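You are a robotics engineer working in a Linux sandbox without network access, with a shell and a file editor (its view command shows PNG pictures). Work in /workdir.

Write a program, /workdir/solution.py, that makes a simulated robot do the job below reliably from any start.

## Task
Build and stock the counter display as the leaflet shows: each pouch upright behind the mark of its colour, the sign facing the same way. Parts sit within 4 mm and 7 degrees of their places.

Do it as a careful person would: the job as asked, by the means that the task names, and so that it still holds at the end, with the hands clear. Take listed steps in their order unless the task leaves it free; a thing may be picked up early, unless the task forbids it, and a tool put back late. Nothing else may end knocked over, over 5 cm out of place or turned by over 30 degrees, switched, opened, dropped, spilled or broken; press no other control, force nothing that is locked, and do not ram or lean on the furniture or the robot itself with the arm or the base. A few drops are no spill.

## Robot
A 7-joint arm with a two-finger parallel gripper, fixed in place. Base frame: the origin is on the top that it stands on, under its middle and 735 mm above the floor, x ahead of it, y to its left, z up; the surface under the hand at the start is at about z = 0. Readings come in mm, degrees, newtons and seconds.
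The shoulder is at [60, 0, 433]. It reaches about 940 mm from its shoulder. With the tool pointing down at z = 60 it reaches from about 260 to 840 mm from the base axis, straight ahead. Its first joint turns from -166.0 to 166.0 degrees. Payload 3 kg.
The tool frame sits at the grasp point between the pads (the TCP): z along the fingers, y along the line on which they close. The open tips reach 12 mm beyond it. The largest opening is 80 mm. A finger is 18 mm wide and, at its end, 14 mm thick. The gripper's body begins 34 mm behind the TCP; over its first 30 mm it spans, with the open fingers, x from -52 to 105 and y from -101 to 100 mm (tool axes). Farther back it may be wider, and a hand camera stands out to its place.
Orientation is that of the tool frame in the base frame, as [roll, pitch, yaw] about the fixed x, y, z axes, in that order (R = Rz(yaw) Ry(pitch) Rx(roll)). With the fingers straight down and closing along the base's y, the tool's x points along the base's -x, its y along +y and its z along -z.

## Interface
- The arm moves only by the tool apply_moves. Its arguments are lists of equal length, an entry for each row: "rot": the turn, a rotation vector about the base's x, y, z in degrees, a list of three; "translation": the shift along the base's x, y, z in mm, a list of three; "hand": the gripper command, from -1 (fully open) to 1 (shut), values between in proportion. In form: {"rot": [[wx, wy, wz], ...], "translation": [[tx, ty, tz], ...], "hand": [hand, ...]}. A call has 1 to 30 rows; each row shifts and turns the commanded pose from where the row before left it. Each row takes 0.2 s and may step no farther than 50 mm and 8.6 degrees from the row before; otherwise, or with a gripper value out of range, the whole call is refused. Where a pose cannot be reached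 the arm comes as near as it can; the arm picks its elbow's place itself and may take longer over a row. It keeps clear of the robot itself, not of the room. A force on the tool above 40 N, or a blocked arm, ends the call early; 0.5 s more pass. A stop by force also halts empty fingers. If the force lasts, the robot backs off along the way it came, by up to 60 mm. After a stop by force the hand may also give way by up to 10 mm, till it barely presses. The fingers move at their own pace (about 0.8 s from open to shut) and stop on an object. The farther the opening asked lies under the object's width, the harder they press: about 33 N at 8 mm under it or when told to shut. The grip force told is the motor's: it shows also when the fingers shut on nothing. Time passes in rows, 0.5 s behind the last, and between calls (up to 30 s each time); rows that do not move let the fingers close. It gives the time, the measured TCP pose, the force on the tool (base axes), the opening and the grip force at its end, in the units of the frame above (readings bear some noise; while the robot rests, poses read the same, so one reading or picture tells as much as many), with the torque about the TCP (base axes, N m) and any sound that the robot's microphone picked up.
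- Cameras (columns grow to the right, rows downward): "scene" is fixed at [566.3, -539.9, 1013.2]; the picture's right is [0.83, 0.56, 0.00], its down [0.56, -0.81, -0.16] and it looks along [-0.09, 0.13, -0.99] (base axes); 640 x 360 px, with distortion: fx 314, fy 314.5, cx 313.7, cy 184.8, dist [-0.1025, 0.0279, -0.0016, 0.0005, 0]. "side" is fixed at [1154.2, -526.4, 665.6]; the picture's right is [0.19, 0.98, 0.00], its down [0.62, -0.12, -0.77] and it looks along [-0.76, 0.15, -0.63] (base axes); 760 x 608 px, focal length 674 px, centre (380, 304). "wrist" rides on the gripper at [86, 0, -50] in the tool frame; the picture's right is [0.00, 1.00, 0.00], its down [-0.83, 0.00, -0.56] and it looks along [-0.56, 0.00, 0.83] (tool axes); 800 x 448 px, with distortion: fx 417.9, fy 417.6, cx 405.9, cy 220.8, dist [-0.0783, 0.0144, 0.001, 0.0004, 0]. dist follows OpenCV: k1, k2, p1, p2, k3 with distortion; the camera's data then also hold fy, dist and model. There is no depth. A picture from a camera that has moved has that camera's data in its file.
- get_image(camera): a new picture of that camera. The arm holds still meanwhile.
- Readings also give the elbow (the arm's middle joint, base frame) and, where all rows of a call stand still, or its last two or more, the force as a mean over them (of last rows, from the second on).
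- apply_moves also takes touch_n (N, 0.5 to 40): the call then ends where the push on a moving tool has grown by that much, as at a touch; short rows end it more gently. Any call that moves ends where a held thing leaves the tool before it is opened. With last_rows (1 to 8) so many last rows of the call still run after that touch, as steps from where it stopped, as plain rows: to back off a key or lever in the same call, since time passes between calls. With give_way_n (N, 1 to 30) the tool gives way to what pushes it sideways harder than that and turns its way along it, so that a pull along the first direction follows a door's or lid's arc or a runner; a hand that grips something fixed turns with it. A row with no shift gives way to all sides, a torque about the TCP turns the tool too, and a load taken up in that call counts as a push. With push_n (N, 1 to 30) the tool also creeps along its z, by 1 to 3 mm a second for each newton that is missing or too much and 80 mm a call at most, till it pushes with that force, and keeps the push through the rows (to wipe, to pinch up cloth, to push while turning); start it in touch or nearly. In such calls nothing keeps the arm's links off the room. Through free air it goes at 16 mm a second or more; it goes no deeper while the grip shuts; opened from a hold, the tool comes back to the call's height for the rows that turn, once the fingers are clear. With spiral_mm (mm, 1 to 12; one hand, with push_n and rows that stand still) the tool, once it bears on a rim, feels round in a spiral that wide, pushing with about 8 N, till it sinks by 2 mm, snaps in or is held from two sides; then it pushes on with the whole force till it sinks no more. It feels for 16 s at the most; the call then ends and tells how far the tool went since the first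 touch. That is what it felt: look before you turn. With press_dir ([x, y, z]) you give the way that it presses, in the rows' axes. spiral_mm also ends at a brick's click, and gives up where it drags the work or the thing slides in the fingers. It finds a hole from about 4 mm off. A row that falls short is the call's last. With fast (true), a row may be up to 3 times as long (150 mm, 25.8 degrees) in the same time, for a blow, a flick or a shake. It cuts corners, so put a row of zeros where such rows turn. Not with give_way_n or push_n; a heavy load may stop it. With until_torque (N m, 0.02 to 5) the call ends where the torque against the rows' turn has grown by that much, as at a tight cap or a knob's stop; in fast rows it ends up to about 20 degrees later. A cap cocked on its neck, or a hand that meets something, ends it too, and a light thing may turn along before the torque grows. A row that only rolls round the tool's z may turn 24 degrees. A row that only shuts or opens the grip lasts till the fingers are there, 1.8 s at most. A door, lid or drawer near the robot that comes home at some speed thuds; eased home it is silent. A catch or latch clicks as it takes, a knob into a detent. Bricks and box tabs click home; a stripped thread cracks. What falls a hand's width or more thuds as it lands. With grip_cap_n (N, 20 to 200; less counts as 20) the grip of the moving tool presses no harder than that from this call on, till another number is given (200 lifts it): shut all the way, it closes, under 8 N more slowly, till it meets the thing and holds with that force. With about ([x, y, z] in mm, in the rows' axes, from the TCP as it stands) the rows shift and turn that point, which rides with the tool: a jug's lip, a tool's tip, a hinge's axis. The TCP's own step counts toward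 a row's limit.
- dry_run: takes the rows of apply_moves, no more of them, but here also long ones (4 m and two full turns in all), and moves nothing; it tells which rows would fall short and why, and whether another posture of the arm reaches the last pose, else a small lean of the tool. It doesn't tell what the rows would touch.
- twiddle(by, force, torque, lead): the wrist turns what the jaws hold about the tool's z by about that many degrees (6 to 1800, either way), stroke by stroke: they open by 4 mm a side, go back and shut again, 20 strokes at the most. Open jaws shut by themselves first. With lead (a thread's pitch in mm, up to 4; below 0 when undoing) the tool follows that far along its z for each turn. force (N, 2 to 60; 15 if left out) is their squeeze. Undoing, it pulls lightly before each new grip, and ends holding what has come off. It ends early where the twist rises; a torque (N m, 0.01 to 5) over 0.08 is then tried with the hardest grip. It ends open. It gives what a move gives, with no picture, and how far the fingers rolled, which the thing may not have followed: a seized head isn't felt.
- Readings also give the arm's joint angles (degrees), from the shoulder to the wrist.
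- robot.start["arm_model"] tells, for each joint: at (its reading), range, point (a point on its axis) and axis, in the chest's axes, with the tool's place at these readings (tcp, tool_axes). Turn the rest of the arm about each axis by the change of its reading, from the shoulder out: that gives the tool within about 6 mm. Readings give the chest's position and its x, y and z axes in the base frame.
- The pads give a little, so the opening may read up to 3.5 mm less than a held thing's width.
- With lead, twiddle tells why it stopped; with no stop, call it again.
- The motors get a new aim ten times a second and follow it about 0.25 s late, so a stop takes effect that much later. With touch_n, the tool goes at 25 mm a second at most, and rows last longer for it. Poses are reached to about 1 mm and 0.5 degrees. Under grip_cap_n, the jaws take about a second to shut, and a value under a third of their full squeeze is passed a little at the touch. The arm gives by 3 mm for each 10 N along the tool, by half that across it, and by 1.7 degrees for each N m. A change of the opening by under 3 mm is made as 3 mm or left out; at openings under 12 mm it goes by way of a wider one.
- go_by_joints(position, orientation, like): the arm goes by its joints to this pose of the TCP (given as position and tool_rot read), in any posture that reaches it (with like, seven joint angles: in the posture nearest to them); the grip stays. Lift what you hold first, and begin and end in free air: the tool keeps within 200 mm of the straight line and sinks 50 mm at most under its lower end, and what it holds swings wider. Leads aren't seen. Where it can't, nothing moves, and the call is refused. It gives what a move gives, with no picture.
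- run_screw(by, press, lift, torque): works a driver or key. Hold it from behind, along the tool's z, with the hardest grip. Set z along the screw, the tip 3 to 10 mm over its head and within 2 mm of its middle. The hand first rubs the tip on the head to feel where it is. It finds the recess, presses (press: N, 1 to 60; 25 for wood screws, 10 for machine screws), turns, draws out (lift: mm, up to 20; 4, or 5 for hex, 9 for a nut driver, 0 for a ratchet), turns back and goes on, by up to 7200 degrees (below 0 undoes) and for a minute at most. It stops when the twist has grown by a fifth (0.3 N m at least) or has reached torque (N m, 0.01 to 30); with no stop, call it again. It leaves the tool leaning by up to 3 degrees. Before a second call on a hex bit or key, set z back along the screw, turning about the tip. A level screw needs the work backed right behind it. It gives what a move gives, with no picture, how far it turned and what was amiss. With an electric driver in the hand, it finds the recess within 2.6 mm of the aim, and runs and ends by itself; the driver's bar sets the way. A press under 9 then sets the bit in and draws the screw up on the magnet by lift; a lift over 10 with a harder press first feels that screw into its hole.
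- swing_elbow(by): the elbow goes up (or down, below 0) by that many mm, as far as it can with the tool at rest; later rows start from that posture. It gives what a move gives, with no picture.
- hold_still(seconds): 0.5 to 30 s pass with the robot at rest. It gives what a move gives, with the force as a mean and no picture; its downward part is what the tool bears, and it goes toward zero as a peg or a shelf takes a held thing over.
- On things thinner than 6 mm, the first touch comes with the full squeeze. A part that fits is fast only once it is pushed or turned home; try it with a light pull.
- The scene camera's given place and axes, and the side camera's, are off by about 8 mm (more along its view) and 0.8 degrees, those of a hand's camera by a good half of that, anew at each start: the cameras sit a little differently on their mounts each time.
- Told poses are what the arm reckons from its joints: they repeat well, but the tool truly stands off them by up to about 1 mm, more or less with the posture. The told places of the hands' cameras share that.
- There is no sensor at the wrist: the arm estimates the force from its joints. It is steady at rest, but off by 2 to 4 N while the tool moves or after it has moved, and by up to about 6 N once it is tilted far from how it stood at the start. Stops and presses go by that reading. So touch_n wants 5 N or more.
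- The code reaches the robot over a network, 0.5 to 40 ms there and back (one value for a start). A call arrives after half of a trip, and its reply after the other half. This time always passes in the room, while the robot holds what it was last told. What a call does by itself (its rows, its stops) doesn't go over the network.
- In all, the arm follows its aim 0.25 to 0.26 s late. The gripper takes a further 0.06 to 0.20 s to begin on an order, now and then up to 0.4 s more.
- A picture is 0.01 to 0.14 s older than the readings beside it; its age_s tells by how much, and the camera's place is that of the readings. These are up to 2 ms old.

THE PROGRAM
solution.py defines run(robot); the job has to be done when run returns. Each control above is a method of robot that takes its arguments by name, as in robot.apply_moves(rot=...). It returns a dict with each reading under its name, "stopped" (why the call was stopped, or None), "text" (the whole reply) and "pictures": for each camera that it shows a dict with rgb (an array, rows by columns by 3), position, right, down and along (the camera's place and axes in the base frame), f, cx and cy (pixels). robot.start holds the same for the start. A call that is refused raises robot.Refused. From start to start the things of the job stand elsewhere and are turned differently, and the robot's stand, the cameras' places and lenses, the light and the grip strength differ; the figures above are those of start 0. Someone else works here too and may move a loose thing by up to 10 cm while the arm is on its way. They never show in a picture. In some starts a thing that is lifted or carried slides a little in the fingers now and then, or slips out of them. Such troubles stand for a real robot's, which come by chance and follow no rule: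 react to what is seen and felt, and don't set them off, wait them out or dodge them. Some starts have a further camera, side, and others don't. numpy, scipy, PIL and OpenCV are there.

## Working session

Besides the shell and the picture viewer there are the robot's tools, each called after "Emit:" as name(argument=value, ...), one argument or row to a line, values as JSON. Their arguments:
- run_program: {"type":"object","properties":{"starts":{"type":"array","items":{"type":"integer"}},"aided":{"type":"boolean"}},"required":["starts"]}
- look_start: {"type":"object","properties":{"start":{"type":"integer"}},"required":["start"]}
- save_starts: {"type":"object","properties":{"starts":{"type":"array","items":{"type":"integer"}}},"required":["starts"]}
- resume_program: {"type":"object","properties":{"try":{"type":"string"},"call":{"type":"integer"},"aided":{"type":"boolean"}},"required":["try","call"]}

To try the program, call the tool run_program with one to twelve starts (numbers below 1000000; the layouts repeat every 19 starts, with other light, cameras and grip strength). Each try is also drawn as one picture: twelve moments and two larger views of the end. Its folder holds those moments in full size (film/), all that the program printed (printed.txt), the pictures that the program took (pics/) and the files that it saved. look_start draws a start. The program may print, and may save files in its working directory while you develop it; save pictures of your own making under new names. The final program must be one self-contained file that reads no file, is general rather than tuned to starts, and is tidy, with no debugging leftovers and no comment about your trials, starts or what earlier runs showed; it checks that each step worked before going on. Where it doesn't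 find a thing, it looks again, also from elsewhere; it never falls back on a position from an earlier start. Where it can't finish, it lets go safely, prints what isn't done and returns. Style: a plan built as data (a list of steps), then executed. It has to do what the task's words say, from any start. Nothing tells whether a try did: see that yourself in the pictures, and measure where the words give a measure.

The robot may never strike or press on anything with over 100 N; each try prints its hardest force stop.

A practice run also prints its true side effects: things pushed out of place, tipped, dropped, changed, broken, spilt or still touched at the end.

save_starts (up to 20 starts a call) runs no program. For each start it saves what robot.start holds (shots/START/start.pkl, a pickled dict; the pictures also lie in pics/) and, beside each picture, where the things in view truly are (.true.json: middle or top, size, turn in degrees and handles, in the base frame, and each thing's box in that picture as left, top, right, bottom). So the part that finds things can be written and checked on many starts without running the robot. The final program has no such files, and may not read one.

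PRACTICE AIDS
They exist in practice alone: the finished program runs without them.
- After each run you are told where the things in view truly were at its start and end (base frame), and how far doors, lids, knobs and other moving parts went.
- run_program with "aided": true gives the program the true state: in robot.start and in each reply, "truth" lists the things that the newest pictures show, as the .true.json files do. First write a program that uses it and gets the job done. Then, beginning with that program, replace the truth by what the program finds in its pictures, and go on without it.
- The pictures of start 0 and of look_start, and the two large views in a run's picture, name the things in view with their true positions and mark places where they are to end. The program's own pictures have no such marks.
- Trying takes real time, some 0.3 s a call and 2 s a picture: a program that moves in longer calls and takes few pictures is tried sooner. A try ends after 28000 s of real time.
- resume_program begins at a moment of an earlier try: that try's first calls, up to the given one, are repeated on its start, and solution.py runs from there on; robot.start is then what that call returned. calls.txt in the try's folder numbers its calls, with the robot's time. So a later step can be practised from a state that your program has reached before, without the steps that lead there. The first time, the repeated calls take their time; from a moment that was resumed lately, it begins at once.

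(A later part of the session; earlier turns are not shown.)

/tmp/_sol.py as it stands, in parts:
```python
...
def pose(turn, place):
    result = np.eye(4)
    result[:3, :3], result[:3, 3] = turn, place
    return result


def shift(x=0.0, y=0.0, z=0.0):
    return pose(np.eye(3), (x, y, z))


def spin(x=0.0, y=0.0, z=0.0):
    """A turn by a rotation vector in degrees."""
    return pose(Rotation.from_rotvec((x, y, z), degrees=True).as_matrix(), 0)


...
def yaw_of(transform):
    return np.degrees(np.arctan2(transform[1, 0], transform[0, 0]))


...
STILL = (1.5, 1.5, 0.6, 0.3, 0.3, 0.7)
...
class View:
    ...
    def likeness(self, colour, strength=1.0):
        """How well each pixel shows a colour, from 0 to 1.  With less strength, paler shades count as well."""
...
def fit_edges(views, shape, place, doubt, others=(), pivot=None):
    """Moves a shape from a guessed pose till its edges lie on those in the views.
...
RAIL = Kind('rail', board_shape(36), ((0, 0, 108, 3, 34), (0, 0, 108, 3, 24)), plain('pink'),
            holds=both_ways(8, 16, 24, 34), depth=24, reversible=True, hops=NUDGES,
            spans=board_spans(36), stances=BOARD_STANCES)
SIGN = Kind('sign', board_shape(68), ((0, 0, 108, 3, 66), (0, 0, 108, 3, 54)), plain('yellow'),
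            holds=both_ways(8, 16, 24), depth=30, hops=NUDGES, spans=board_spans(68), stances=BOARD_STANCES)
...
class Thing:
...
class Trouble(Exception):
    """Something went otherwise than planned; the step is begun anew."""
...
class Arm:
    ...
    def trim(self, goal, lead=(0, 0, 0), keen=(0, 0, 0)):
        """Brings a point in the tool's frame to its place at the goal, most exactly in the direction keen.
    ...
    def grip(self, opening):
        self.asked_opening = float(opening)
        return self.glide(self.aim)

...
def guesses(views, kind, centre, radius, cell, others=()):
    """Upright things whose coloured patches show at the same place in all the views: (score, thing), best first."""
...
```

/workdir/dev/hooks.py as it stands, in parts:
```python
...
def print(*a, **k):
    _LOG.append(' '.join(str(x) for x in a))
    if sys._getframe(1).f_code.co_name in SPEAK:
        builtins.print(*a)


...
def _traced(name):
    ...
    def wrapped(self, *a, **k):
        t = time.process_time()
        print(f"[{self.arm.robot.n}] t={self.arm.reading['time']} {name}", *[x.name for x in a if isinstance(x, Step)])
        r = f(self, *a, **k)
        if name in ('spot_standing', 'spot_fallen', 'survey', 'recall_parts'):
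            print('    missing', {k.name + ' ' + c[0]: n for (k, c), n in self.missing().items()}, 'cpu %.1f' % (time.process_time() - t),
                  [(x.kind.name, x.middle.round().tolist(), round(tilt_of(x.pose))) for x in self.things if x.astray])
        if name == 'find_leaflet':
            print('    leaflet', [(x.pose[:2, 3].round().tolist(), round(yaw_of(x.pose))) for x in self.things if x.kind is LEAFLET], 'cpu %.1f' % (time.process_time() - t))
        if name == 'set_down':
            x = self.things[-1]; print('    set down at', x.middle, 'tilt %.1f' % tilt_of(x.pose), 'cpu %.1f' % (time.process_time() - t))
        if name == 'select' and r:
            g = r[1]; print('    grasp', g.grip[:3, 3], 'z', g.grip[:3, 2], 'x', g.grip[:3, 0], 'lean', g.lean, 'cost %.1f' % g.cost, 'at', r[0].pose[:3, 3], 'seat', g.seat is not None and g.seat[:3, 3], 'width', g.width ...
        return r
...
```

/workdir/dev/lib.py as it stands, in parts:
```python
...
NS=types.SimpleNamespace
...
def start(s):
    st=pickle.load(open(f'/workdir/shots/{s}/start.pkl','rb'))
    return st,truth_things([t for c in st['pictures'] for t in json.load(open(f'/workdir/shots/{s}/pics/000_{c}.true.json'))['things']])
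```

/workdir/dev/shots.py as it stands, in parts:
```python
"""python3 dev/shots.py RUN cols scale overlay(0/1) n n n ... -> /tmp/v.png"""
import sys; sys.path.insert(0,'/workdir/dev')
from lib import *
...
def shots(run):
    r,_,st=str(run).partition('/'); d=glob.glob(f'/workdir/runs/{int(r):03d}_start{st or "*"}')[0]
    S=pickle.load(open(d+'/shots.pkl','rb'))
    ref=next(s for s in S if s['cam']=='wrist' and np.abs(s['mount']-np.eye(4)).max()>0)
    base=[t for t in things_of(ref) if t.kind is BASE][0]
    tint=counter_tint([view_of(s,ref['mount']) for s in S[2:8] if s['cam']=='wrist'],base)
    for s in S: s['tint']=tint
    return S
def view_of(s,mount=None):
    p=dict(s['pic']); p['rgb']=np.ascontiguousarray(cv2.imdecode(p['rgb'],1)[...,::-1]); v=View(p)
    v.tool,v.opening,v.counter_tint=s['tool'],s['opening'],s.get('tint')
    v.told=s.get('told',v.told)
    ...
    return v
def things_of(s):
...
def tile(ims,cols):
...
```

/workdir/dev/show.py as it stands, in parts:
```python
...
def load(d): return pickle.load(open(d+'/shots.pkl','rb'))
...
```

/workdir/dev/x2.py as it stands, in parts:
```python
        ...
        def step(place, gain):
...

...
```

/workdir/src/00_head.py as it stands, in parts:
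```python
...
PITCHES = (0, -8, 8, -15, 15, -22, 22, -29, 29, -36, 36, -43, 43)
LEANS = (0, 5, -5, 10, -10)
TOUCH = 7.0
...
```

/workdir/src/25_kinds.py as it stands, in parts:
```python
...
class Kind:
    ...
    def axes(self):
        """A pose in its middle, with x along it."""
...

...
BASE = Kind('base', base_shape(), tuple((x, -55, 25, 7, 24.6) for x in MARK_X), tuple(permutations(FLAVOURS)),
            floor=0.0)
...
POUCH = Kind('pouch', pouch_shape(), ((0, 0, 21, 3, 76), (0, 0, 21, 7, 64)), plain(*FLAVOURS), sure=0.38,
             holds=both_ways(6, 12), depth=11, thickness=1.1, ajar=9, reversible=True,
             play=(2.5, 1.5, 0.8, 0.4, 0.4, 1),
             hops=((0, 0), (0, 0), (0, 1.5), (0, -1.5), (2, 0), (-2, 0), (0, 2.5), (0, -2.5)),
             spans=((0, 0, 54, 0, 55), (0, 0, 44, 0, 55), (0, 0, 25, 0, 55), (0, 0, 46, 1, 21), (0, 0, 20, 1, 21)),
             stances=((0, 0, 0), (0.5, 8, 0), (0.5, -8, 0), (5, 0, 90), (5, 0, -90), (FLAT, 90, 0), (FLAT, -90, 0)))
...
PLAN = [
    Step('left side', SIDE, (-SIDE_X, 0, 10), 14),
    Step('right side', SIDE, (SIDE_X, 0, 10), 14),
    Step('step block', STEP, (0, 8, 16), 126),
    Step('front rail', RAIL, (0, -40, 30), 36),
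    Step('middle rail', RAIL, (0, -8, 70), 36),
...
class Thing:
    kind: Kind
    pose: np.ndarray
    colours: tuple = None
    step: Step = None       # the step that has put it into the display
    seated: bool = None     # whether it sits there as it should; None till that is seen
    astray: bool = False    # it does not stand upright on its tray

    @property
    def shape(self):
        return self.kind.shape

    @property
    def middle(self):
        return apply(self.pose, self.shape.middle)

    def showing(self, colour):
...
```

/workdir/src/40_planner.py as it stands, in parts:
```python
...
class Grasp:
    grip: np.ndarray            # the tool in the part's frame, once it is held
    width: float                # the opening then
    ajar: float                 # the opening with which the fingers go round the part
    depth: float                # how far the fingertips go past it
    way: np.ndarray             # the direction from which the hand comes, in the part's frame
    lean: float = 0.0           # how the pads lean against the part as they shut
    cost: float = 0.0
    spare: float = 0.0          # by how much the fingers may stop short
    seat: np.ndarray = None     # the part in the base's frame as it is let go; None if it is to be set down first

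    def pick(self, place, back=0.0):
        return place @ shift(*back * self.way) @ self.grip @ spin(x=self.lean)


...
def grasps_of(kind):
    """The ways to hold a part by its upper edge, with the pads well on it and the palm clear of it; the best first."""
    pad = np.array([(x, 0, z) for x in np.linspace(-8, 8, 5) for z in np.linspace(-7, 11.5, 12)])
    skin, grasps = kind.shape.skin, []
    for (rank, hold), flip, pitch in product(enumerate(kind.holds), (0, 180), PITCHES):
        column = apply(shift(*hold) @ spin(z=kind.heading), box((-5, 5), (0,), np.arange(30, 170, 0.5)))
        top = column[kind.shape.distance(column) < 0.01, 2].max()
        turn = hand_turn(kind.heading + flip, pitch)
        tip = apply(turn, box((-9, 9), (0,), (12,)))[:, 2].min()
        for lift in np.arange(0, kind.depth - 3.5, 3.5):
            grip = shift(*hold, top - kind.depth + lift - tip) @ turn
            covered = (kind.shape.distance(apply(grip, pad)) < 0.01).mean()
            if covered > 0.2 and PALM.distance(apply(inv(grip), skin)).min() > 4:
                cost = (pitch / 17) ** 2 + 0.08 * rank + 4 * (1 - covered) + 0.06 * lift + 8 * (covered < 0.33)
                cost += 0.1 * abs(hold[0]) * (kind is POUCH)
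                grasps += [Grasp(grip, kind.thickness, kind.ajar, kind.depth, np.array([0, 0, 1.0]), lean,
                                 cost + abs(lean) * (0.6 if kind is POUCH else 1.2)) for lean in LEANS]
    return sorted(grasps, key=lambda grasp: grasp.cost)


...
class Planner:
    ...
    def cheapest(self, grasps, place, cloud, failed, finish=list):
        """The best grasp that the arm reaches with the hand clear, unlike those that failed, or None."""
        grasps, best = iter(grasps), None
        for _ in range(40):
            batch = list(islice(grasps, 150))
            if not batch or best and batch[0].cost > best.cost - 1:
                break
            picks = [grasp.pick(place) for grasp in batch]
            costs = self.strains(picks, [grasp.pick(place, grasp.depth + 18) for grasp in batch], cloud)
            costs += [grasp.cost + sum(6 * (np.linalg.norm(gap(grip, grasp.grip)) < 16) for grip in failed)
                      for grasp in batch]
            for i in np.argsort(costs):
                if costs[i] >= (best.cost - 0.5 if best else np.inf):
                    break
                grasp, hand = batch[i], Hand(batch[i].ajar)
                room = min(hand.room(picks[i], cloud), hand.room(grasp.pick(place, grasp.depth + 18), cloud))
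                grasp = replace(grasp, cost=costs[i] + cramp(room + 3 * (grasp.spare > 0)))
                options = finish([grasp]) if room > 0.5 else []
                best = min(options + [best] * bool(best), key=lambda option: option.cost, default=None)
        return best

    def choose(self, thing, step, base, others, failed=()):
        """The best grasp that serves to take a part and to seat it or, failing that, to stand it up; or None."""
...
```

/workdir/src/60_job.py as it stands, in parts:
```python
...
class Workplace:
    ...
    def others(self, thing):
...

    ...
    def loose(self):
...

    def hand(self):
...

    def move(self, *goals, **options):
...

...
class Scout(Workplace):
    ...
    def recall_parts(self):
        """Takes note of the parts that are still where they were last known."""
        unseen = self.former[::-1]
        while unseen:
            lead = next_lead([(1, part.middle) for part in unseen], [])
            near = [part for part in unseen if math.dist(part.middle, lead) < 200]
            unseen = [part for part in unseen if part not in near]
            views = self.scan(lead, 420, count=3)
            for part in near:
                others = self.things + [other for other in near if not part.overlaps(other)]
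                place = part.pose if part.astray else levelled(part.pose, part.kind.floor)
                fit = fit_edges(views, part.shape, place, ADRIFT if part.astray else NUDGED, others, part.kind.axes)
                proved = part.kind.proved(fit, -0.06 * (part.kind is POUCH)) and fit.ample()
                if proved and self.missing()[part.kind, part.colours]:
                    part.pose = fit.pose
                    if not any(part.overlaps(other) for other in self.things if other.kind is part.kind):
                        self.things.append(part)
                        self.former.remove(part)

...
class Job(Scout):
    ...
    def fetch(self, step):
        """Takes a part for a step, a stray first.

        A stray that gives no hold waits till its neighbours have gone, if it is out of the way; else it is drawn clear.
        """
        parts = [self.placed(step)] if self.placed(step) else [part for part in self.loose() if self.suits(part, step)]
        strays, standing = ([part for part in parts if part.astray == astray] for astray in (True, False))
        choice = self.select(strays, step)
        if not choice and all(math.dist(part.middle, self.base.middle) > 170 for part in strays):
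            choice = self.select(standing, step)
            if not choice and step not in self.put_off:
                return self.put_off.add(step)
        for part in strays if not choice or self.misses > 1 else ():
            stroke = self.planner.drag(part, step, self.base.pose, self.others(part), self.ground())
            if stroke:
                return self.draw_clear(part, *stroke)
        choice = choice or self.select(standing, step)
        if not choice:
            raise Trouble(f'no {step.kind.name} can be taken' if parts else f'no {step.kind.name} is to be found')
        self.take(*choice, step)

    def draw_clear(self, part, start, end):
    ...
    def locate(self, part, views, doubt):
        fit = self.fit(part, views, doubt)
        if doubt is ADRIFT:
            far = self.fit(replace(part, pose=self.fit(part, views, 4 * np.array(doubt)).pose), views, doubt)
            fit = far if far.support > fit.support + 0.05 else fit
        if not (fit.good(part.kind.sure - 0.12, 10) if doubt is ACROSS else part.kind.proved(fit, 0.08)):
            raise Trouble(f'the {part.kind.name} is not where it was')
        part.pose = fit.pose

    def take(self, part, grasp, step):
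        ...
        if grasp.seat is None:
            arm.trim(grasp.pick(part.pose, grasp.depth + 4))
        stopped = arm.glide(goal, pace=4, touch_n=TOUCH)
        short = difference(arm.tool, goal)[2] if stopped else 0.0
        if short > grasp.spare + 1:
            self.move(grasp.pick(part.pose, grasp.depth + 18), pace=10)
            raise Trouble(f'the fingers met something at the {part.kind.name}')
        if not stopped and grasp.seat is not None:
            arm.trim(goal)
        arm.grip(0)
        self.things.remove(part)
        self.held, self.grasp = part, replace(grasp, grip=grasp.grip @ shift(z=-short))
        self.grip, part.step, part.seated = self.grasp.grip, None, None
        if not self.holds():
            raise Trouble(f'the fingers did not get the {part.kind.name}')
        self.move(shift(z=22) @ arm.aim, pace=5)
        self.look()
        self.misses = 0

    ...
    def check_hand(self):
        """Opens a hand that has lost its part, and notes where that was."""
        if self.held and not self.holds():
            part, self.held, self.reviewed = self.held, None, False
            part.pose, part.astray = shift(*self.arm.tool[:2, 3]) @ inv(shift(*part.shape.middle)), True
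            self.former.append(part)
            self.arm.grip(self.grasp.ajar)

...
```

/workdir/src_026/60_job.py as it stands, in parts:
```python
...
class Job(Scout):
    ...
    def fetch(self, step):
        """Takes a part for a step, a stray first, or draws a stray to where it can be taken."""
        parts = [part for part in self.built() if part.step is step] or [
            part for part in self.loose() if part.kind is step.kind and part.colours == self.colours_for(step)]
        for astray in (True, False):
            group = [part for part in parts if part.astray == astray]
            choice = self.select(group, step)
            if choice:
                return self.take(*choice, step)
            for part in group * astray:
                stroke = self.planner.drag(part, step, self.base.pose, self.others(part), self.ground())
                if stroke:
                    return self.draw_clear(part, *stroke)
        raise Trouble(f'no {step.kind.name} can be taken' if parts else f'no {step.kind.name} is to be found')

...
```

View /tmp/v.png

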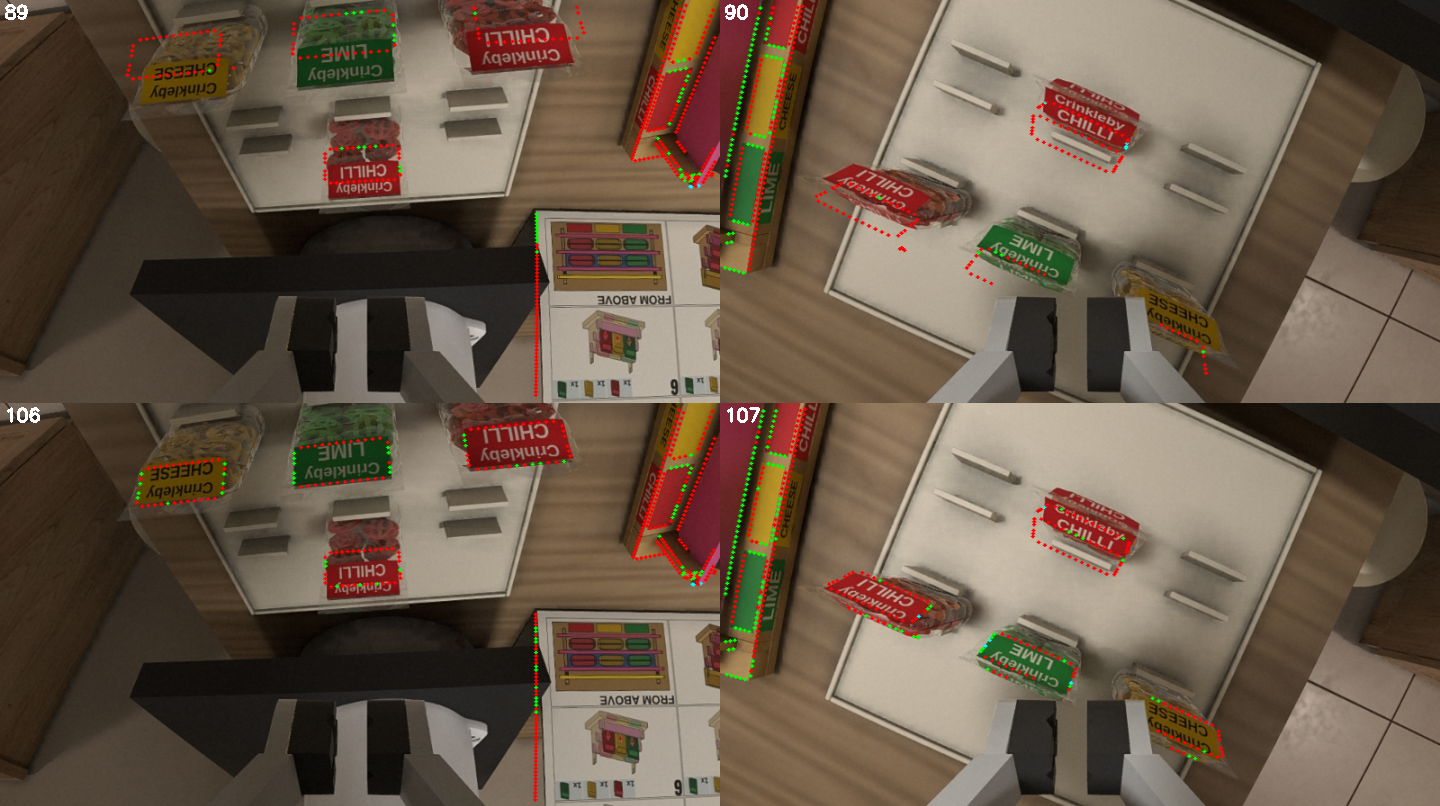

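```bash
cd /workdir; python3 dev/shots.py 041/125 3 0.65 1 80 81 82 83 84 87; sed -n 386,440p runs/041_start125/calls.txt | awk '{printf "%s:%s:%s ",$1,$2,substr($4,1,5)}'
```

```text
386:633.5:get_i 387:642.8:apply 388:648.5:go_by 389:650.2:apply 390:651.2:hold_ 391:651.2:get_i 392:653.4:apply 393:658.3:go_by 394:660.2:apply 395:661.2:hold_ 396:661.2:get_i 397:663.8:apply 398:665.6:go_by 399:668.2:apply 400:669.2:hold_ 401:669.2:get_i 402:670.0:apply 403:671.3:apply 404:672.2:apply 405:673.8:apply 406:674.8:hold_ 407:674.8:get_i 408:677.6:apply 409:680.0:go_by 410:680.8:apply 411:681.8:hold_ 412:681.8:get_i 413:682.9:apply 414:683.9:hold_ 415:683.9:get_i 416:684.8:apply 417:691.4:apply 418:695.5:apply 419:696.2:apply 420:696.9:apply 421:697.9:hold_ 422:698.0:get_i 423:699.1:apply 424:700.2:apply 425:702.3:apply 426:704.6:go_by 427:705.3:apply 428:706.3:hold_ 429:706.4:get_i 430:707.2:apply 431:711.5:go_by 432:712.2:apply 433:713.2:hold_ 434:713.2:get_i 435:718.3:apply 436:724.3:go_by 437:725.8:apply 438:726.8:hold_ 439:726.9:get_i 440:728.8:apply 
```

View /tmp/v.png

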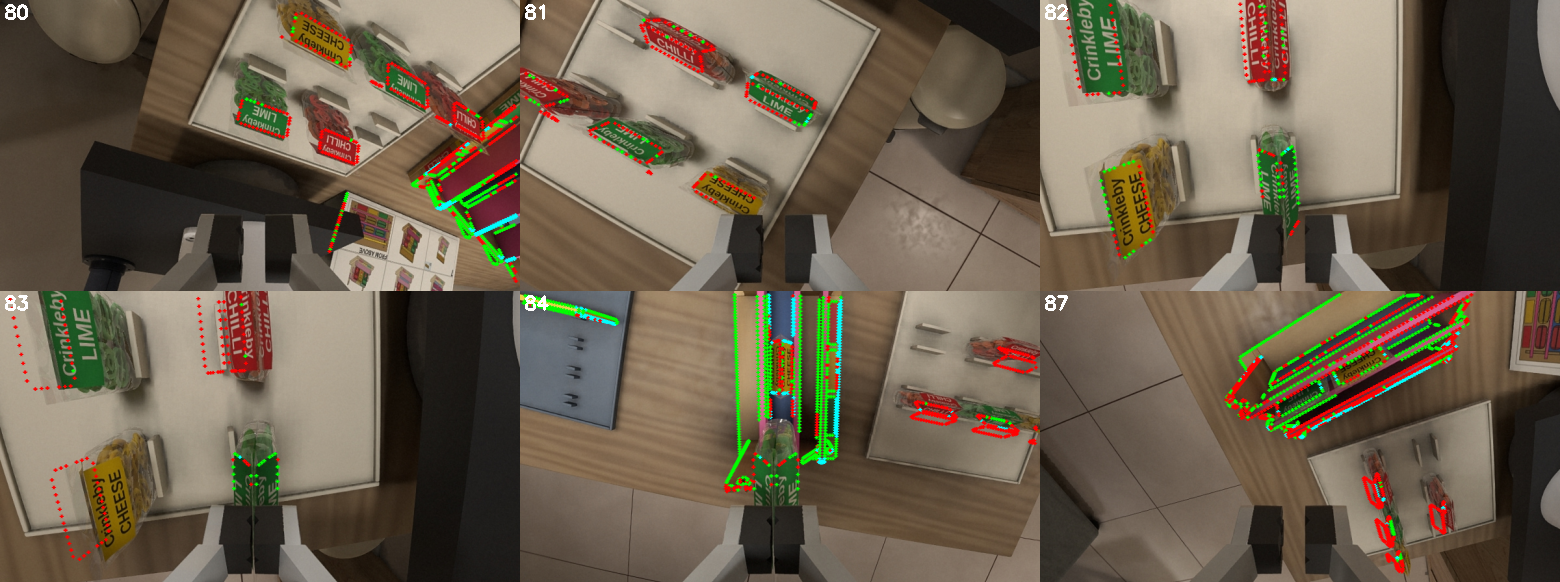

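```bash
cd /workdir; cat > /tmp/e.py <<'EOF'
import sys
sys.path.insert(0,'/workdir/dev'); from ed import *
sub('40_planner.py','''    lean: float = 0.0           # how the pads lean against the part as they shut
''','''    lean: tuple = (0, 0, 0)     # the turn by which the pads lean against the part, in the tool's axes
''')
sub('40_planner.py','''        return place @ shift(*back * self.way) @ self.grip @ spin(x=self.lean)
''','''        return place @ shift(*back * self.way) @ self.grip @ spin(*self.lean)

    def sway(self, place):
        """The shift that tips the part over its foot till it lies along leaning pads."""
        return shift(*(place - self.pick(place) @ inv(self.grip))[:2, 3])
''')
sub('40_planner.py','''                grasps += [Grasp(grip, kind.thickness, kind.ajar, kind.depth, np.array([0, 0, 1.0]), lean,
''','''                hinge = kind.axes[:3, 0] @ grip[:3, :3]
                grasps += [Grasp(grip, kind.thickness, kind.ajar, kind.depth, np.array([0, 0, 1.0]), lean * hinge,
''')
sub('40_planner.py','''                room = min(hand.room(picks[i], cloud), hand.room(grasp.pick(place, grasp.depth + 18), cloud))
''','''                tools = picks[i], grasp.pick(place, grasp.depth + 18), grasp.sway(place) @ picks[i]
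                room = min(hand.room(tool, cloud) for tool in tools[:2 + any(grasp.lean)])
''')
sub('60_job.py','''            arm.trim(goal)
        arm.grip(0)
''','''            arm.trim(goal)
        if any(grasp.lean):
            self.move(grasp.sway(part.pose) @ arm.aim, pace=3)
        arm.grip(0)
''')
sub('60_job.py','''        if not choice:
            raise Trouble(f'no {step.kind.name} can be taken' if parts else f'no {step.kind.name} is to be found')
        self.take(*choice, step)
''','''        if choice:
            return self.take(*choice, step)
        for part in standing:
            part.astray = not part.step
        raise Trouble(f'no {step.kind.name} can be taken' if parts else f'no {step.kind.name} is to be found')
''')
sub('60_job.py','''else it is drawn clear.
''','''else it is drawn clear.
        A standing part that gives no hold is treated as a stray from then on.
''')
sub('60_job.py','''            raise Trouble(f'the {part.kind.name} is not where it was')
''','''            part.gone = True
            raise Trouble(f'the {part.kind.name} is not where it was')
''')
sub('60_job.py','''        unseen = self.former[::-1]
''','''        unseen = [part for part in self.former[::-1] if not part.gone]
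''')
sub('60_job.py','''            part.pose, part.astray = shift(*self.arm.tool[:2, 3]) @ inv(shift(*part.shape.middle)), True
''','''            part.pose = shift(*self.arm.tool[:2, 3]) @ inv(shift(*part.shape.middle))
            part.astray = part.gone = True
''')
sub('25_kinds.py','''    astray: bool = False    # it does not stand upright on its tray
''','''    astray: bool = False    # it does not stand upright on its tray
    gone: bool = False      # it is known to have left this pose
''')
EOF
python3 /tmp/e.py; cat > dev/near.py <<'EOF'
import sys,os; sys.path.insert(0,'/workdir/dev')
from shots import *
S=shots('041/125'); st=pickle.load(open('/workdir/shots/11/start.pkl','rb'))
job=Job(NS(start=st)); job.things=things_of(S[72]); job.base=[t for t in job.things if t.kind is BASE][0]
job.views=[view_of(s) for s in S[:16] if s['cam']=='wrist' and not s['held']]
P=job.planner
near=[t for t in job.loose() if t.kind is POUCH and t.middle[0]<280]
for dx in (3,0,-3,-6,-14):
  for t in near:
    p=replace(t,pose=shift(x=dx)@t.pose); step=PLAN[6]
    gr=P.choose(p,step,job.base.pose,job.others(t))
    print(dx,p.middle.round(),gr and ('z',gr.grip[:3,2],'lean',gr.lean,'cost %.1f'%gr.cost,gr.sway(p.pose)[:3,3]))
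    if not gr:
        p.astray=True; gr=P.choose(p,step,job.base.pose,job.others(t))
        print('   stray',gr and (gr.grip[:3,3],'z',gr.grip[:3,2],gr.width,'cost %.1f'%gr.cost))
EOF
python3 dev/near.py
```

```text
3 [259.  87.  52.] ('z', array([-0.59,  0.  , -0.81]), 'lean', array([-0.,  0., -0.]), 'cost 10.5', array([ 0., -0.,  0.]))
3 [259.   8.  52.] ('z', array([-0.59,  0.  , -0.81]), 'lean', array([-4.05,  0.  , -2.94]), 'cost 16.0', array([8.37, 0.06, 0.  ]))
3 [260. -73.  53.] ('z', array([ 0.,  0., -1.]), 'lean', array([-5.,  0.,  0.]), 'cost 11.6', array([8.1 , 0.12, 0.  ]))
0 [256.  87.  52.] ('z', array([-0.59,  0.  , -0.81]), 'lean', array([-0.,  0., -0.]), 'cost 10.7', array([ 0., -0.,  0.]))
0 [256.   8.  52.] ('z', array([-0.48,  0.  , -0.87]), 'lean', array([-8.75,  0.  , -4.85]), 'cost 17.8', array([16.65,  0.13,  0.  ]))
0 [257. -73.  53.] ('z', array([ 0.,  0., -1.]), 'lean', array([-5.,  0.,  0.]), 'cost 12.2', array([8.1 , 0.12, 0.  ]))
-3 [253.  87.  52.] ('z', array([-0.59,  0.  , -0.81]), 'lean', array([-0.,  0., -0.]), 'cost 10.9', array([0., 0., 0.]))
-3 [253.   8.  52.] None
   stray (array([ -0.  , -10.22,  59.56]), 'z', array([ 0.  ,  0.59, -0.81]), np.int64(55), 'cost 4.3')
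-3 [254. -73.  53.] ('z', array([ 0.59, -0.  , -0.81]), 'lean', array([ 4.05, -0.  ,  2.94]), 'cost 14.8', array([8.37, 0.13, 0.  ]))
-6 [250.  87.  52.] ('z', array([-0.59,  0.  , -0.81]), 'lean', array([-0.,  0., -0.]), 'cost 11.1', array([0., 0., 0.]))
-6 [250.   8.  52.] None
   stray (array([ -0.  , -11.59,  58.8 ]), 'z', array([ 0.  ,  0.69, -0.72]), np.int64(55), 'cost 7.3')
-6 [251. -73.  53.] ('z', array([ 0.59, -0.  , -0.81]), 'lean', array([ 8.09, -0.  ,  5.88]), 'cost 17.0', array([16.67,  0.25,  0.  ]))
-14 [242.  87.  52.] ('z', array([-0.59,  0.  , -0.81]), 'lean', array([-0.,  0., -0.]), 'cost 11.6', array([ 0., -0.,  0.]))
-14 [242.   8.  52.] None
   stray None
-14 [243. -73.  53.] ('z', array([ 0.68, -0.  , -0.73]), 'lean', array([ 7.31, -0.  ,  6.82]), 'cost 18.8', array([16.66,  0.25,  0.  ]))
```

```bash
cd /workdir; cat > /tmp/e.py <<'EOF'
import sys
sys.path.insert(0,'/workdir/dev'); from ed import *
sub('40_planner.py','''@ self.grip @ spin(*self.lean)
''','''@ self.grip @ shift(z=5) @ spin(*self.lean) @ shift(z=-5)
''')
sub('00_head.py','LEANS = (0, 5, -5, 10, -10)','LEANS = (0, 5, -5, 10, -10, 15, -15)')
EOF
python3 /tmp/e.py; python3 dev/near.py | grep -A1 " 8\. "; dev/build.sh
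```

```text
3 [259.   8.  52.] ('z', array([-0.59,  0.  , -0.81]), 'lean', array([-4.05,  0.  , -2.94]), 'cost 15.9', array([8.01, 0.06, 0.  ]))
3 [260. -73.  53.] ('z', array([-0.14,  0.  , -0.99]), 'lean', array([-4.95,  0.  , -0.7 ]), 'cost 11.6', array([7.77, 0.12, 0.  ]))
--
0 [256.   8.  52.] ('z', array([-0.48,  0.  , -0.87]), 'lean', array([-8.75,  0.  , -4.85]), 'cost 17.6', array([15.89,  0.12,  0.  ]))
0 [257. -73.  53.] ('z', array([ 0.,  0., -1.]), 'lean', array([-5.,  0.,  0.]), 'cost 11.9', array([7.67, 0.12, 0.  ]))
--
-3 [253.   8.  52.] ('z', array([ 0.48, -0.  , -0.87]), 'lean', array([13.12, -0.  ,  7.27]), 'cost 19.8', array([23.68,  0.18,  0.  ]))
-3 [254. -73.  53.] ('z', array([ 0.59, -0.  , -0.81]), 'lean', array([ 4.05, -0.  ,  2.94]), 'cost 14.6', array([8.01, 0.12, 0.  ]))
--
-6 [250.   8.  52.] ('z', array([-0.48,  0.  , -0.87]), 'lean', array([-13.12,   0.  ,  -7.27]), 'cost 20.9', array([23.68,  0.18,  0.  ]))
-6 [251. -73.  53.] ('z', array([ 0.59, -0.  , -0.81]), 'lean', array([ 8.09, -0.  ,  5.88]), 'cost 17.0', array([15.97,  0.24,  0.  ]))
--
-14 [242.   8.  52.] None
   stray None
2396 solution.py
```

Emit:
run_program(
  starts=[144,127,128,129],
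)

```text
start 144: the program ran to its end; ended at 3214 s after 1587 calls; force stops 0; side effects: none; picture: runs/042_start144/film.png
truly, at the start (base frame, mm): display base middle [325.0, -247.0, 12.0], turned -168.0 degrees; display side middle [205.0, -642.0, 90.0], turned 87.0 degrees; display side middle [209.0, -552.0, 90.0], turned 87.0 degrees; blue step block middle [400.0, 9.0, 37.0], turned 91.0 degrees; pink rail middle [420.0, -602.0, 24.0], turned 87.0 degrees; pink rail middle [380.0, -600.0, 24.0], turned 87.0 degrees; pink rail middle [340.0, -598.0, 24.0], turned 87.0 degrees; yellow sign board middle [300.0, -596.0, 40.0], turned 87.0 degrees; chilli pouch middle [339.0, -72.0, 52.0], turned 91.0 degrees; lime pouch middle [337.0, 8.0, 52.0], turned 91.0 degrees; cheese pouch middle [336.0, 88.0, 52.0], turned 91.0 degrees; cheese pouch middle [259.0, -73.0, 52.0], turned 91.0 degrees; chilli pouch middle [257.0, 7.0, 52.0], turned 91.0 degrees; lime pouch middle [256.0, 87.0, 52.0], turned 91.0 degrees; counter display leaflet middle [-8.0, -353.0, 133.0], turned 84.0 degrees; display parts tray middle [295.0, -596.0, 13.0], turned 87.0 degrees
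truly, at the end (base frame, mm): display base middle [325.0, -247.0, 12.0], turned -168.0 degrees; display side middle [418.0, -227.0, 94.0], turned -168.0 degrees; display side middle [232.0, -266.0, 94.0], turned -168.0 degrees; blue step block middle [326.0, -255.0, 47.0], turned -168.0 degrees; pink rail middle [420.0, -602.0, 24.0], turned 87.0 degrees; pink rail middle [380.0, -600.0, 24.0], turned 87.0 degrees; pink rail middle [318.0, -207.0, 48.0], turned 12.0 degrees; yellow sign board middle [300.0, -596.0, 40.0], turned 87.0 degrees; chilli pouch middle [339.0, -72.0, 52.0], turned 91.0 degrees; lime pouch middle [337.0, 8.0, 52.0], turned 91.0 degrees; cheese pouch middle [336.0, 88.0, 52.0], turned 91.0 degrees; cheese pouch middle [259.0, -73.0, 52.0], turned 91.0 degrees; chilli pouch middle [257.0, 7.0, 52.0], turned 91.0 degrees; lime pouch middle [256.0, 87.0, 52.0], turned 91.0 degrees; pouch tray middle [292.0, 8.0, 13.0], turned 91.0 degrees
Setback: no rail is to be found
Setback: no rail is to be found
Setback: no rail is to be found
Setback: no rail is to be found
Setback: no rail is to be found
Setback: no rail is to be found
Setback: no rail is to be found
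Setback: no rail is to be found
Setback: no rail is to be found
Setback: no rail is to be found
Setback: no rail is to be found
Not done: middle rail, back rail, back middle pouch, back left pouch, back right pouch, front middle pouch, front left pouch, front right pouch, sign
   base [ 325.  -246.9] -168.4 marks ('green', 'yellow', 'red')
END calls 1587 pics 535 time 3213.6 cpu 906

start 127: the program ran to its end; ended at 1549 s after 878 calls; force stops 0; side effects: none; picture: runs/042_start127/film.png
truly, at the start (base frame, mm): display base middle [440.0, -364.0, 12.0], turned -28.0 degrees; display side middle [90.0, -272.0, 90.0], turned 2.0 degrees; display side middle [180.0, -269.0, 90.0], turned 2.0 degrees; blue step block middle [744.0, -456.0, 37.0], turned -2.0 degrees; pink rail middle [146.0, -483.0, 24.0], turned 2.0 degrees; pink rail middle [145.0, -443.0, 24.0], turned 2.0 degrees; pink rail middle [144.0, -403.0, 24.0], turned 2.0 degrees; yellow sign board middle [143.0, -363.0, 40.0], turned 2.0 degrees; chilli pouch middle [666.0, -390.0, 52.0], turned -2.0 degrees; lime pouch middle [746.0, -393.0, 52.0], turned -2.0 degrees; cheese pouch middle [826.0, -395.0, 52.0], turned -2.0 degrees; cheese pouch middle [669.0, -310.0, 52.0], turned -2.0 degrees; chilli pouch middle [749.0, -313.0, 52.0], turned -2.0 degrees; lime pouch middle [829.0, -315.0, 52.0], turned -2.0 degrees; counter display leaflet middle [540.0, -34.0, 133.0], turned -10.0 degrees
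truly, at the end (base frame, mm): display base middle [440.0, -362.0, 12.0], turned -28.0 degrees; display side middle [523.0, -407.0, 94.0], turned -28.0 degrees; display side middle [356.0, -317.0, 94.0], turned -28.0 degrees; blue step block middle [443.0, -355.0, 47.0], turned -29.0 degrees; pink rail middle [421.0, -397.0, 48.0], turned -28.0 degrees; pink rail middle [436.0, -369.0, 88.0], turned -28.0 degrees; pink rail middle [452.0, -341.0, 123.0], turned -28.0 degrees; yellow sign board middle [460.0, -327.0, 176.0], turned -28.0 degrees; chilli pouch middle [496.0, -384.0, 110.0], turned -29.0 degrees; lime pouch middle [377.0, -356.0, 70.0], turned -28.0 degrees; cheese pouch middle [443.0, -356.0, 110.0], turned 151.0 degrees; cheese pouch middle [429.0, -384.0, 70.0], turned -29.0 degrees; chilli pouch middle [480.0, -412.0, 70.0], turned -29.0 degrees; lime pouch middle [392.0, -326.0, 110.0], turned -29.0 degrees; counter display leaflet middle [540.0, -34.0, 133.0], turned -10.0 degrees; pouch tray middle [748.0, -348.0, 13.0], turned -2.0 degrees
Setback: a move was stopped: stopped in row 5: the held thing left the tool; the commanded pose is now the measured one
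Setback: the back middle pouch does not sit as it should
The display is done.
   base [ 439.6 -362.1] -28.8 marks ('green', 'yellow', 'red')
END calls 878 pics 190 time 1549.3 cpu 318

start 128: the program ran to its end; ended at 1298 s after 764 calls; force stops 0; side effects: none; picture: runs/042_start128/film.png
truly, at the start (base frame, mm): display base middle [494.0, -321.0, 12.0], turned 98.0 degrees; display side middle [146.0, -253.0, 90.0], turned 0.0 degrees; display side middle [236.0, -252.0, 90.0], turned 0.0 degrees; blue step block middle [734.0, -444.0, 37.0], turned 2.0 degrees; pink rail middle [197.0, -466.0, 24.0], turned 0.0 degrees; pink rail middle [197.0, -426.0, 24.0], turned 0.0 degrees; pink rail middle [197.0, -386.0, 24.0], turned 0.0 degrees; yellow sign board middle [197.0, -346.0, 40.0], turned 0.0 degrees; chilli pouch middle [652.0, -384.0, 52.0], turned 2.0 degrees; lime pouch middle [732.0, -381.0, 52.0], turned 2.0 degrees; cheese pouch middle [812.0, -379.0, 52.0], turned 2.0 degrees; cheese pouch middle [649.0, -304.0, 52.0], turned 2.0 degrees; chilli pouch middle [729.0, -301.0, 52.0], turned 2.0 degrees; lime pouch middle [809.0, -299.0, 52.0], turned 2.0 degrees; display parts tray middle [197.0, -341.0, 13.0], turned 0.0 degrees
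truly, at the end (base frame, mm): display base middle [493.0, -321.0, 12.0], turned 97.0 degrees; display side middle [481.0, -226.0, 94.0], turned 97.0 degrees; display side middle [505.0, -415.0, 94.0], turned 98.0 degrees; blue step block middle [485.0, -322.0, 47.0], turned 97.0 degrees; pink rail middle [533.0, -316.0, 48.0], turned -83.0 degrees; pink rail middle [501.0, -320.0, 88.0], turned 98.0 degrees; pink rail middle [469.0, -324.0, 123.0], turned 97.0 degrees; yellow sign board middle [453.0, -327.0, 176.0], turned 97.0 degrees; chilli pouch middle [509.0, -260.0, 70.0], turned -83.0 degrees; lime pouch middle [525.0, -375.0, 70.0], turned -83.0 degrees; cheese pouch middle [483.0, -321.0, 110.0], turned 98.0 degrees; cheese pouch middle [516.0, -319.0, 70.0], turned -82.0 degrees; chilli pouch middle [477.0, -262.0, 110.0], turned 98.0 degrees; lime pouch middle [493.0, -381.0, 110.0], turned -83.0 degrees; counter display leaflet middle [449.0, -31.0, 133.0], turned -8.0 degrees; pouch tray middle [730.0, -336.0, 13.0], turned 2.0 degrees
Setback: a move was stopped: stopped in row 7: the held thing left the tool; the commanded pose is now the measured one
The display is done.
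   base [ 492.9 -321. ] 97.7 marks ('green', 'yellow', 'red')
END calls 764 pics 163 time 1298.0 cpu 194

start 129: the program ran to its end; ended at 1122 s after 715 calls; force stops 0; side effects: none; picture: runs/042_start129/film.png
truly, at the start (base frame, mm): display base middle [541.0, -2.0, 12.0], turned -103.0 degrees; display side middle [687.0, -329.0, 90.0], turned 132.0 degrees; display side middle [627.0, -262.0, 90.0], turned 132.0 degrees; blue step block middle [370.0, 259.0, 37.0], turned 132.0 degrees; pink rail middle [812.0, -150.0, 24.0], turned 132.0 degrees; pink rail middle [782.0, -176.0, 24.0], turned 132.0 degrees; pink rail middle [752.0, -203.0, 24.0], turned 132.0 degrees; yellow sign board middle [723.0, -230.0, 40.0], turned 132.0 degrees; chilli pouch middle [377.0, 158.0, 52.0], turned 132.0 degrees; lime pouch middle [323.0, 217.0, 52.0], turned 132.0 degrees; cheese pouch middle [270.0, 277.0, 52.0], turned 132.0 degrees; cheese pouch middle [317.0, 104.0, 52.0], turned 132.0 degrees; chilli pouch middle [264.0, 164.0, 52.0], turned 132.0 degrees; lime pouch middle [210.0, 223.0, 52.0], turned 132.0 degrees; pouch tray middle [290.0, 187.0, 13.0], turned 132.0 degrees
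truly, at the end (base frame, mm): display base middle [541.0, -2.0, 12.0], turned -103.0 degrees; display side middle [520.0, -95.0, 94.0], turned -103.0 degrees; display side middle [563.0, 90.0, 94.0], turned -103.0 degrees; blue step block middle [549.0, -5.0, 47.0], turned -103.0 degrees; pink rail middle [503.0, 7.0, 48.0], turned -103.0 degrees; pink rail middle [534.0, -1.0, 88.0], turned -103.0 degrees; pink rail middle [565.0, -7.0, 123.0], turned 77.0 degrees; yellow sign board middle [580.0, -12.0, 176.0], turned -103.0 degrees; chilli pouch middle [506.0, -55.0, 70.0], turned 77.0 degrees; lime pouch middle [532.0, 60.0, 70.0], turned -103.0 degrees; cheese pouch middle [519.0, 4.0, 70.0], turned 77.0 degrees; cheese pouch middle [550.0, -4.0, 110.0], turned 77.0 degrees; chilli pouch middle [536.0, -62.0, 110.0], turned 77.0 degrees; lime pouch middle [562.0, 53.0, 110.0], turned -103.0 degrees; counter display leaflet middle [292.0, -238.0, 133.0], turned 139.0 degrees; pouch tray middle [290.0, 187.0, 13.0], turned 132.0 degrees
The display is done.
   base [542.2  -2.5] -103.2 marks ('green', 'yellow', 'red')
END calls 715 pics 143 time 1121.7 cpu 132
```

```bash
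cd /workdir; sed -n '1,130p' runs/042_start144/log.txt | grep -v "\['base'\]\|\['pouch'\]" | cut -c1-200 | head -75
```

```text
[0] t=0.0 survey
    lead [ 314.39 -186.64   11.98] of [(0.85, 305, -137), (0.81, 325, -242), (0.6, 250, -147), (0.58, 385, -232), (0.57, 275, -257)]
    mount [ 0.78  0.09 -1.29 -0.22 -0.32 -0.25] quality 1.00 views 6 base [ 325.11 -246.91   -0.08    0.08   -0.08 -168.33]
[29] t=38.1 recall_parts
    missing {'side card': 2, 'step block blue': 1, 'rail pink': 3, 'pouch yellow': 2, 'pouch green': 2, 'pouch red': 2, 'sign yellow': 1} cpu 0.0 []
    lead [329.54  24.01  48.51] of [(0.88, 345, 88), (0.82, 265, -72), (0.81, 345, 8), (0.8, 270, 83), (0.74, 345, -587)]
[40] t=60.9 spot_standing
    fit spot_standing ['step block'] v[9, 10, 11] d=[ 0.02 -0.05 -0.58  0.09  0.04 -0.  ] s=0.99 n=884 ends=0.94 w=3
    fit spot_standing ['step block'] v[9, 10, 11] d=[ 0.02  0.14  0.46  0.11 -0.01 -0.01] s=0.57 n=625 ends=0.58 w=3
    missing {'side card': 2, 'rail pink': 3, 'sign yellow': 1} cpu 12.9 []
    lead [ 355.71 -593.21   28.63] of [(0.74, 345, -587), (0.68, 385, -577), (0.63, 420, -612), (0.59, 305, -592), (0.59, 305, -592)]
[50] t=89.4 spot_standing
    fit spot_standing ['side'] v[13, 14, 15] d=[ 0.2  -0.09 -0.39  0.06  0.14  0.  ] s=0.89 n=488 ends=0.92 w=3
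    fit spot_standing ['side'] v[13, 14, 15] d=[-0.11 -0.01  0.03 -0.03  0.04  0.03] s=0.34 n=478 ends=0.40 w=3
    fit spot_standing ['side'] v[13, 14, 15] d=[ 0.09 -0.04 -0.22  0.03  0.06 -0.  ] s=0.87 n=492 ends=0.88 w=3
    fit spot_standing ['side'] v[13, 14, 15] d=[-0.33  0.12  0.22  0.02 -0.15  0.32] s=0.38 n=467 ends=0.44 w=3
    missing {'rail pink': 3, 'sign yellow': 1} cpu 7.3 []
    lead [ 204.07 -584.1    79.13] of [(0.35, 257, 87), (0.35, 338, 8), (0.35, 336, 88), (0.35, 258, -73), (0.35, 339, -72)]
[60] t=112.5 spot_standing
    fit spot_standing ['rail'] v[17, 18, 19] d=[ 0.01 -0.06 -0.62  0.17 -0.01  0.01] s=0.86 n=558 ends=0.68 w=3
    fit spot_standing ['rail'] v[17, 18, 19] d=[-0.13  0.04  0.65  0.19  0.01 -0.01] s=0.81 n=548 ends=0.46 w=3
    missing {'rail pink': 2, 'sign yellow': 1} cpu 4.2 []
    lead [ 421.39 -536.09   22.53] of [(0.74, 345, -587), (0.68, 385, -577), (0.63, 420, -612), (0.45, 305, -592), (0.45, 305, -592)]
[70] t=132.3 spot_standing
    missing {'rail pink': 2, 'sign yellow': 1} cpu 3.4 []
[70] t=132.3 spot_fallen
    missing {'rail pink': 2, 'sign yellow': 1} cpu 12.1 []
    lead [ 311.22 -184.7    26.06] of [(0.62, 340, -642), (0.56, 380, -637), (0.55, 305, -617), (0.55, 305, -617), (0.38, 420, -642)]
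[80] t=165.8 spot_standing
    missing {'rail pink': 2, 'sign yellow': 1} cpu 3.2 []
[80] t=165.8 spot_fallen
    missing {'rail pink': 2, 'sign yellow': 1} cpu 9.4 []
    lead [ 598.36 -245.61   10.08] of [(0.74, 345, -587), (0.68, 385, -577), (0.64, 420, -612), (0.59, 305, -592), (0.59, 305, -592)]
[90] t=195.8 spot_standing
    missing {'rail pink': 2, 'sign yellow': 1} cpu 3.1 []
[90] t=195.8 spot_fallen
    missing {'rail pink': 2} cpu 20.6 []
    lead [  45.1  -246.9    11.92] of [(0.74, 345, -587), (0.68, 385, -577), (0.64, 420, -612), (0.42, 375, -702), (0.39, 430, -487)]
[100] t=236.5 spot_standing
    missing {'rail pink': 2} cpu 1.7 []
[100] t=236.5 spot_fallen
    missing {'rail pink': 2} cpu 10.1 []
    lead [279.24  25.96  44.27] of [(0.74, 345, -587), (0.68, 385, -577), (0.64, 420, -612), (0.42, 375, -702), (0.39, 430, -487)]
[110] t=263.9 spot_standing
    missing {'rail pink': 2} cpu 1.7 []
[110] t=263.9 spot_fallen
    missing {'rail pink': 2} cpu 8.0 []
    lead [ 351.03 -698.3    27.34] of [(0.74, 345, -587), (0.68, 385, -582), (0.62, 420, -612), (0.4, 375, -707), (0.38, 430, -487)]
[122] t=288.5 spot_standing
    missing {'rail pink': 2} cpu 2.0 []
[122] t=288.5 spot_fallen
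    missing {'rail pink': 2} cpu 8.0 []
[122] t=288.5 find_leaflet
    fit leaflet_in [] v[1, 2, 3, 4, 5, 6, 7, 9, 10, 11, 13, 14, 15, 17, 18, 19, 21, 22, 23, 25, 26, 27, 29, 30, 31, 33, 34, 35, 37, 38, 39, 41, 42, 43] d=[-21.41  13.1    1.14   0.93   0.27  -4.49] s=
    leaflet [([85.0, -373.0], 84)] cpu 10.8
    missing {'rail pink': 2} cpu 140.7 []
[122] t=288.5 select left side
[122] t=288.5 select left side
    grasp [  0.  42. 146.] z [-0. -0. -1.] x [ 0.  1. -0.] lean [ 0.  0. -0.] cost 0.3 at [ 205.05 -641.88    5.78] seat [-95.2   0.   10. ] width 5.5 cpu 1.9
[122] t=288.5 take left side
    fit fit ['side'] v[44, 45] d=[-0.38  0.26  0.17  0.1   0.05  0.06] s=0.91 n=408 ends=0.93 w=2
    fit fit ['side'] v[46] d=[-0.13 -0.15  0.28  0.03 -0.2   0.24] s=0.94 n=88 ends=0.66 w=1
    EVENT held thing not in view 47
    fit measure_grip ['side'] v[47] d=[ 0.43  0.25 -0.    0.01  0.04  0.  ] s=0.92 n=87 ends=0.00 w=1
[143] t=340.8 seat left side
    EVENT held thing not in view 48
    fit measure_grip ['side'] v[48] d=[-0.44  0.19 -0.05 -0.03 -0.22 -0.  ] s=1.00 n=74 ends=0.67 w=1
    EVENT held thing not in view 49
    fit measure_grip ['side'] v[49] d=[-0.15  0.35 -0.1   0.05 -0.21  0.01] s=1.00 n=74 ends=0.67 w=1
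    EVENT held thing not in view 50
    fit measure_grip ['side'] v[50] d=[ 0.16  0.12  0.   -0.07 -0.08  0.  ] s=0.95 n=82 ends=0.00 w=1
[158] t=359.1 release
[160] t=362.1 inspect
    fit judge ['side'] v[51, 52] d=[-0.24 -2.24  0.81  0.09 -0.24 -0.3 ] s=0.87 n=384 ends=0.91 w=2
[170] t=375.4 select right side
```

```bash
cd /workdir; cat > /tmp/t.py <<'EOF'
import sys,os; sys.path.insert(0,'/workdir/dev')
from shots import *
S=shots('042/144')
truth=[Thing(RAIL,shift(x,y,6)@spin(z=87.2),('pink',)*3) for x,y in ((420,-602),(380,-600),(340,-598))]+[Thing(SIGN,shift(300,-596,6)@spin(z=87.2),('yellow',)*3)]
for ns,c in (((13,14,15),(355,-593,28)),((17,18,19),(204,-584,79)),((21,22,23),(421,-536,22))):
    V=[view_of(S[n]) for n in ns]; known=[t for t in things_of(S[ns[0]])]
    for kind in (SIGN,RAIL):
        G=guesses(V,kind,np.array(c),300,3,known)
        print(ns,kind.name,[(round(float(s),2),t.middle[:2].round().tolist(),round(yaw_of(t.pose))) for s,t in G[:6]])
        for s,g in G[:4]:
            f=fit_edges(V,kind.shape,g.pose,(4,4,.6,.3,.3,3),known,kind.axes); print('    ',f.pose[:3,3],'%.1f s=%.2f ends=%.2f n=%d'%(yaw_of(f.pose),f.support,f.ends,f.count))
    for t in truth:
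        f=fit_edges(V,t.shape,t.pose,STILL,known+[o for o in truth if o is not t],t.kind.axes); print('  truth',f.pose[:3,3],'s=%.2f ends=%.2f n=%d'%(f.support,f.ends,f.count))
ims=[]
for n in (13,14,21,22):
    v=view_of(S[n]); ims+= [np.ascontiguousarray(v.rgb[...,::-1]),cv2.cvtColor((255*v.likeness('pink')).astype(np.uint8),cv2.COLOR_GRAY2BGR)]
cv2.imwrite('/tmp/v.png',cv2.resize(tile(ims,2),None,fx=.75,fy=.75))
EOF
python3 /tmp/t.py
```

```text
(13, 14, 15) sign []
(13, 14, 15) rail []
  truth [ 420.98 -602.28    6.23] s=0.93 ends=0.78 n=661
  truth [ 380.8  -600.33    6.19] s=0.93 ends=0.74 n=642
  truth [ 340.7  -598.4     6.24] s=0.92 ends=0.76 n=570
  truth [ 300.76 -596.51    6.48] s=0.96 ends=0.90 n=574
(17, 18, 19) sign []
(17, 18, 19) rail [(0.23, [336.0, -596.0], 87)]
     [ 341.12 -599.09    5.4 ] 87.3 s=0.86 ends=0.67 n=558
  truth [ 421.6  -602.99    5.67] s=0.94 ends=0.86 n=446
  truth [ 381.5  -601.05    5.74] s=0.94 ends=0.88 n=469
  truth [ 341.24 -599.01    5.54] s=0.97 ends=0.79 n=438
  truth [ 301.16 -597.06    5.93] s=0.95 ends=0.89 n=676
(21, 22, 23) sign []
(21, 22, 23) rail []
  truth [ 420.74 -602.28    6.44] s=0.93 ends=0.77 n=684
  truth [ 380.56 -600.03    6.37] s=0.92 ends=0.74 n=644
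  truth [ 340.58 -598.42    6.02] s=0.98 ends=0.55 n=361
  truth [ 300.39 -596.2     6.2 ] s=0.94 ends=0.90 n=558
```

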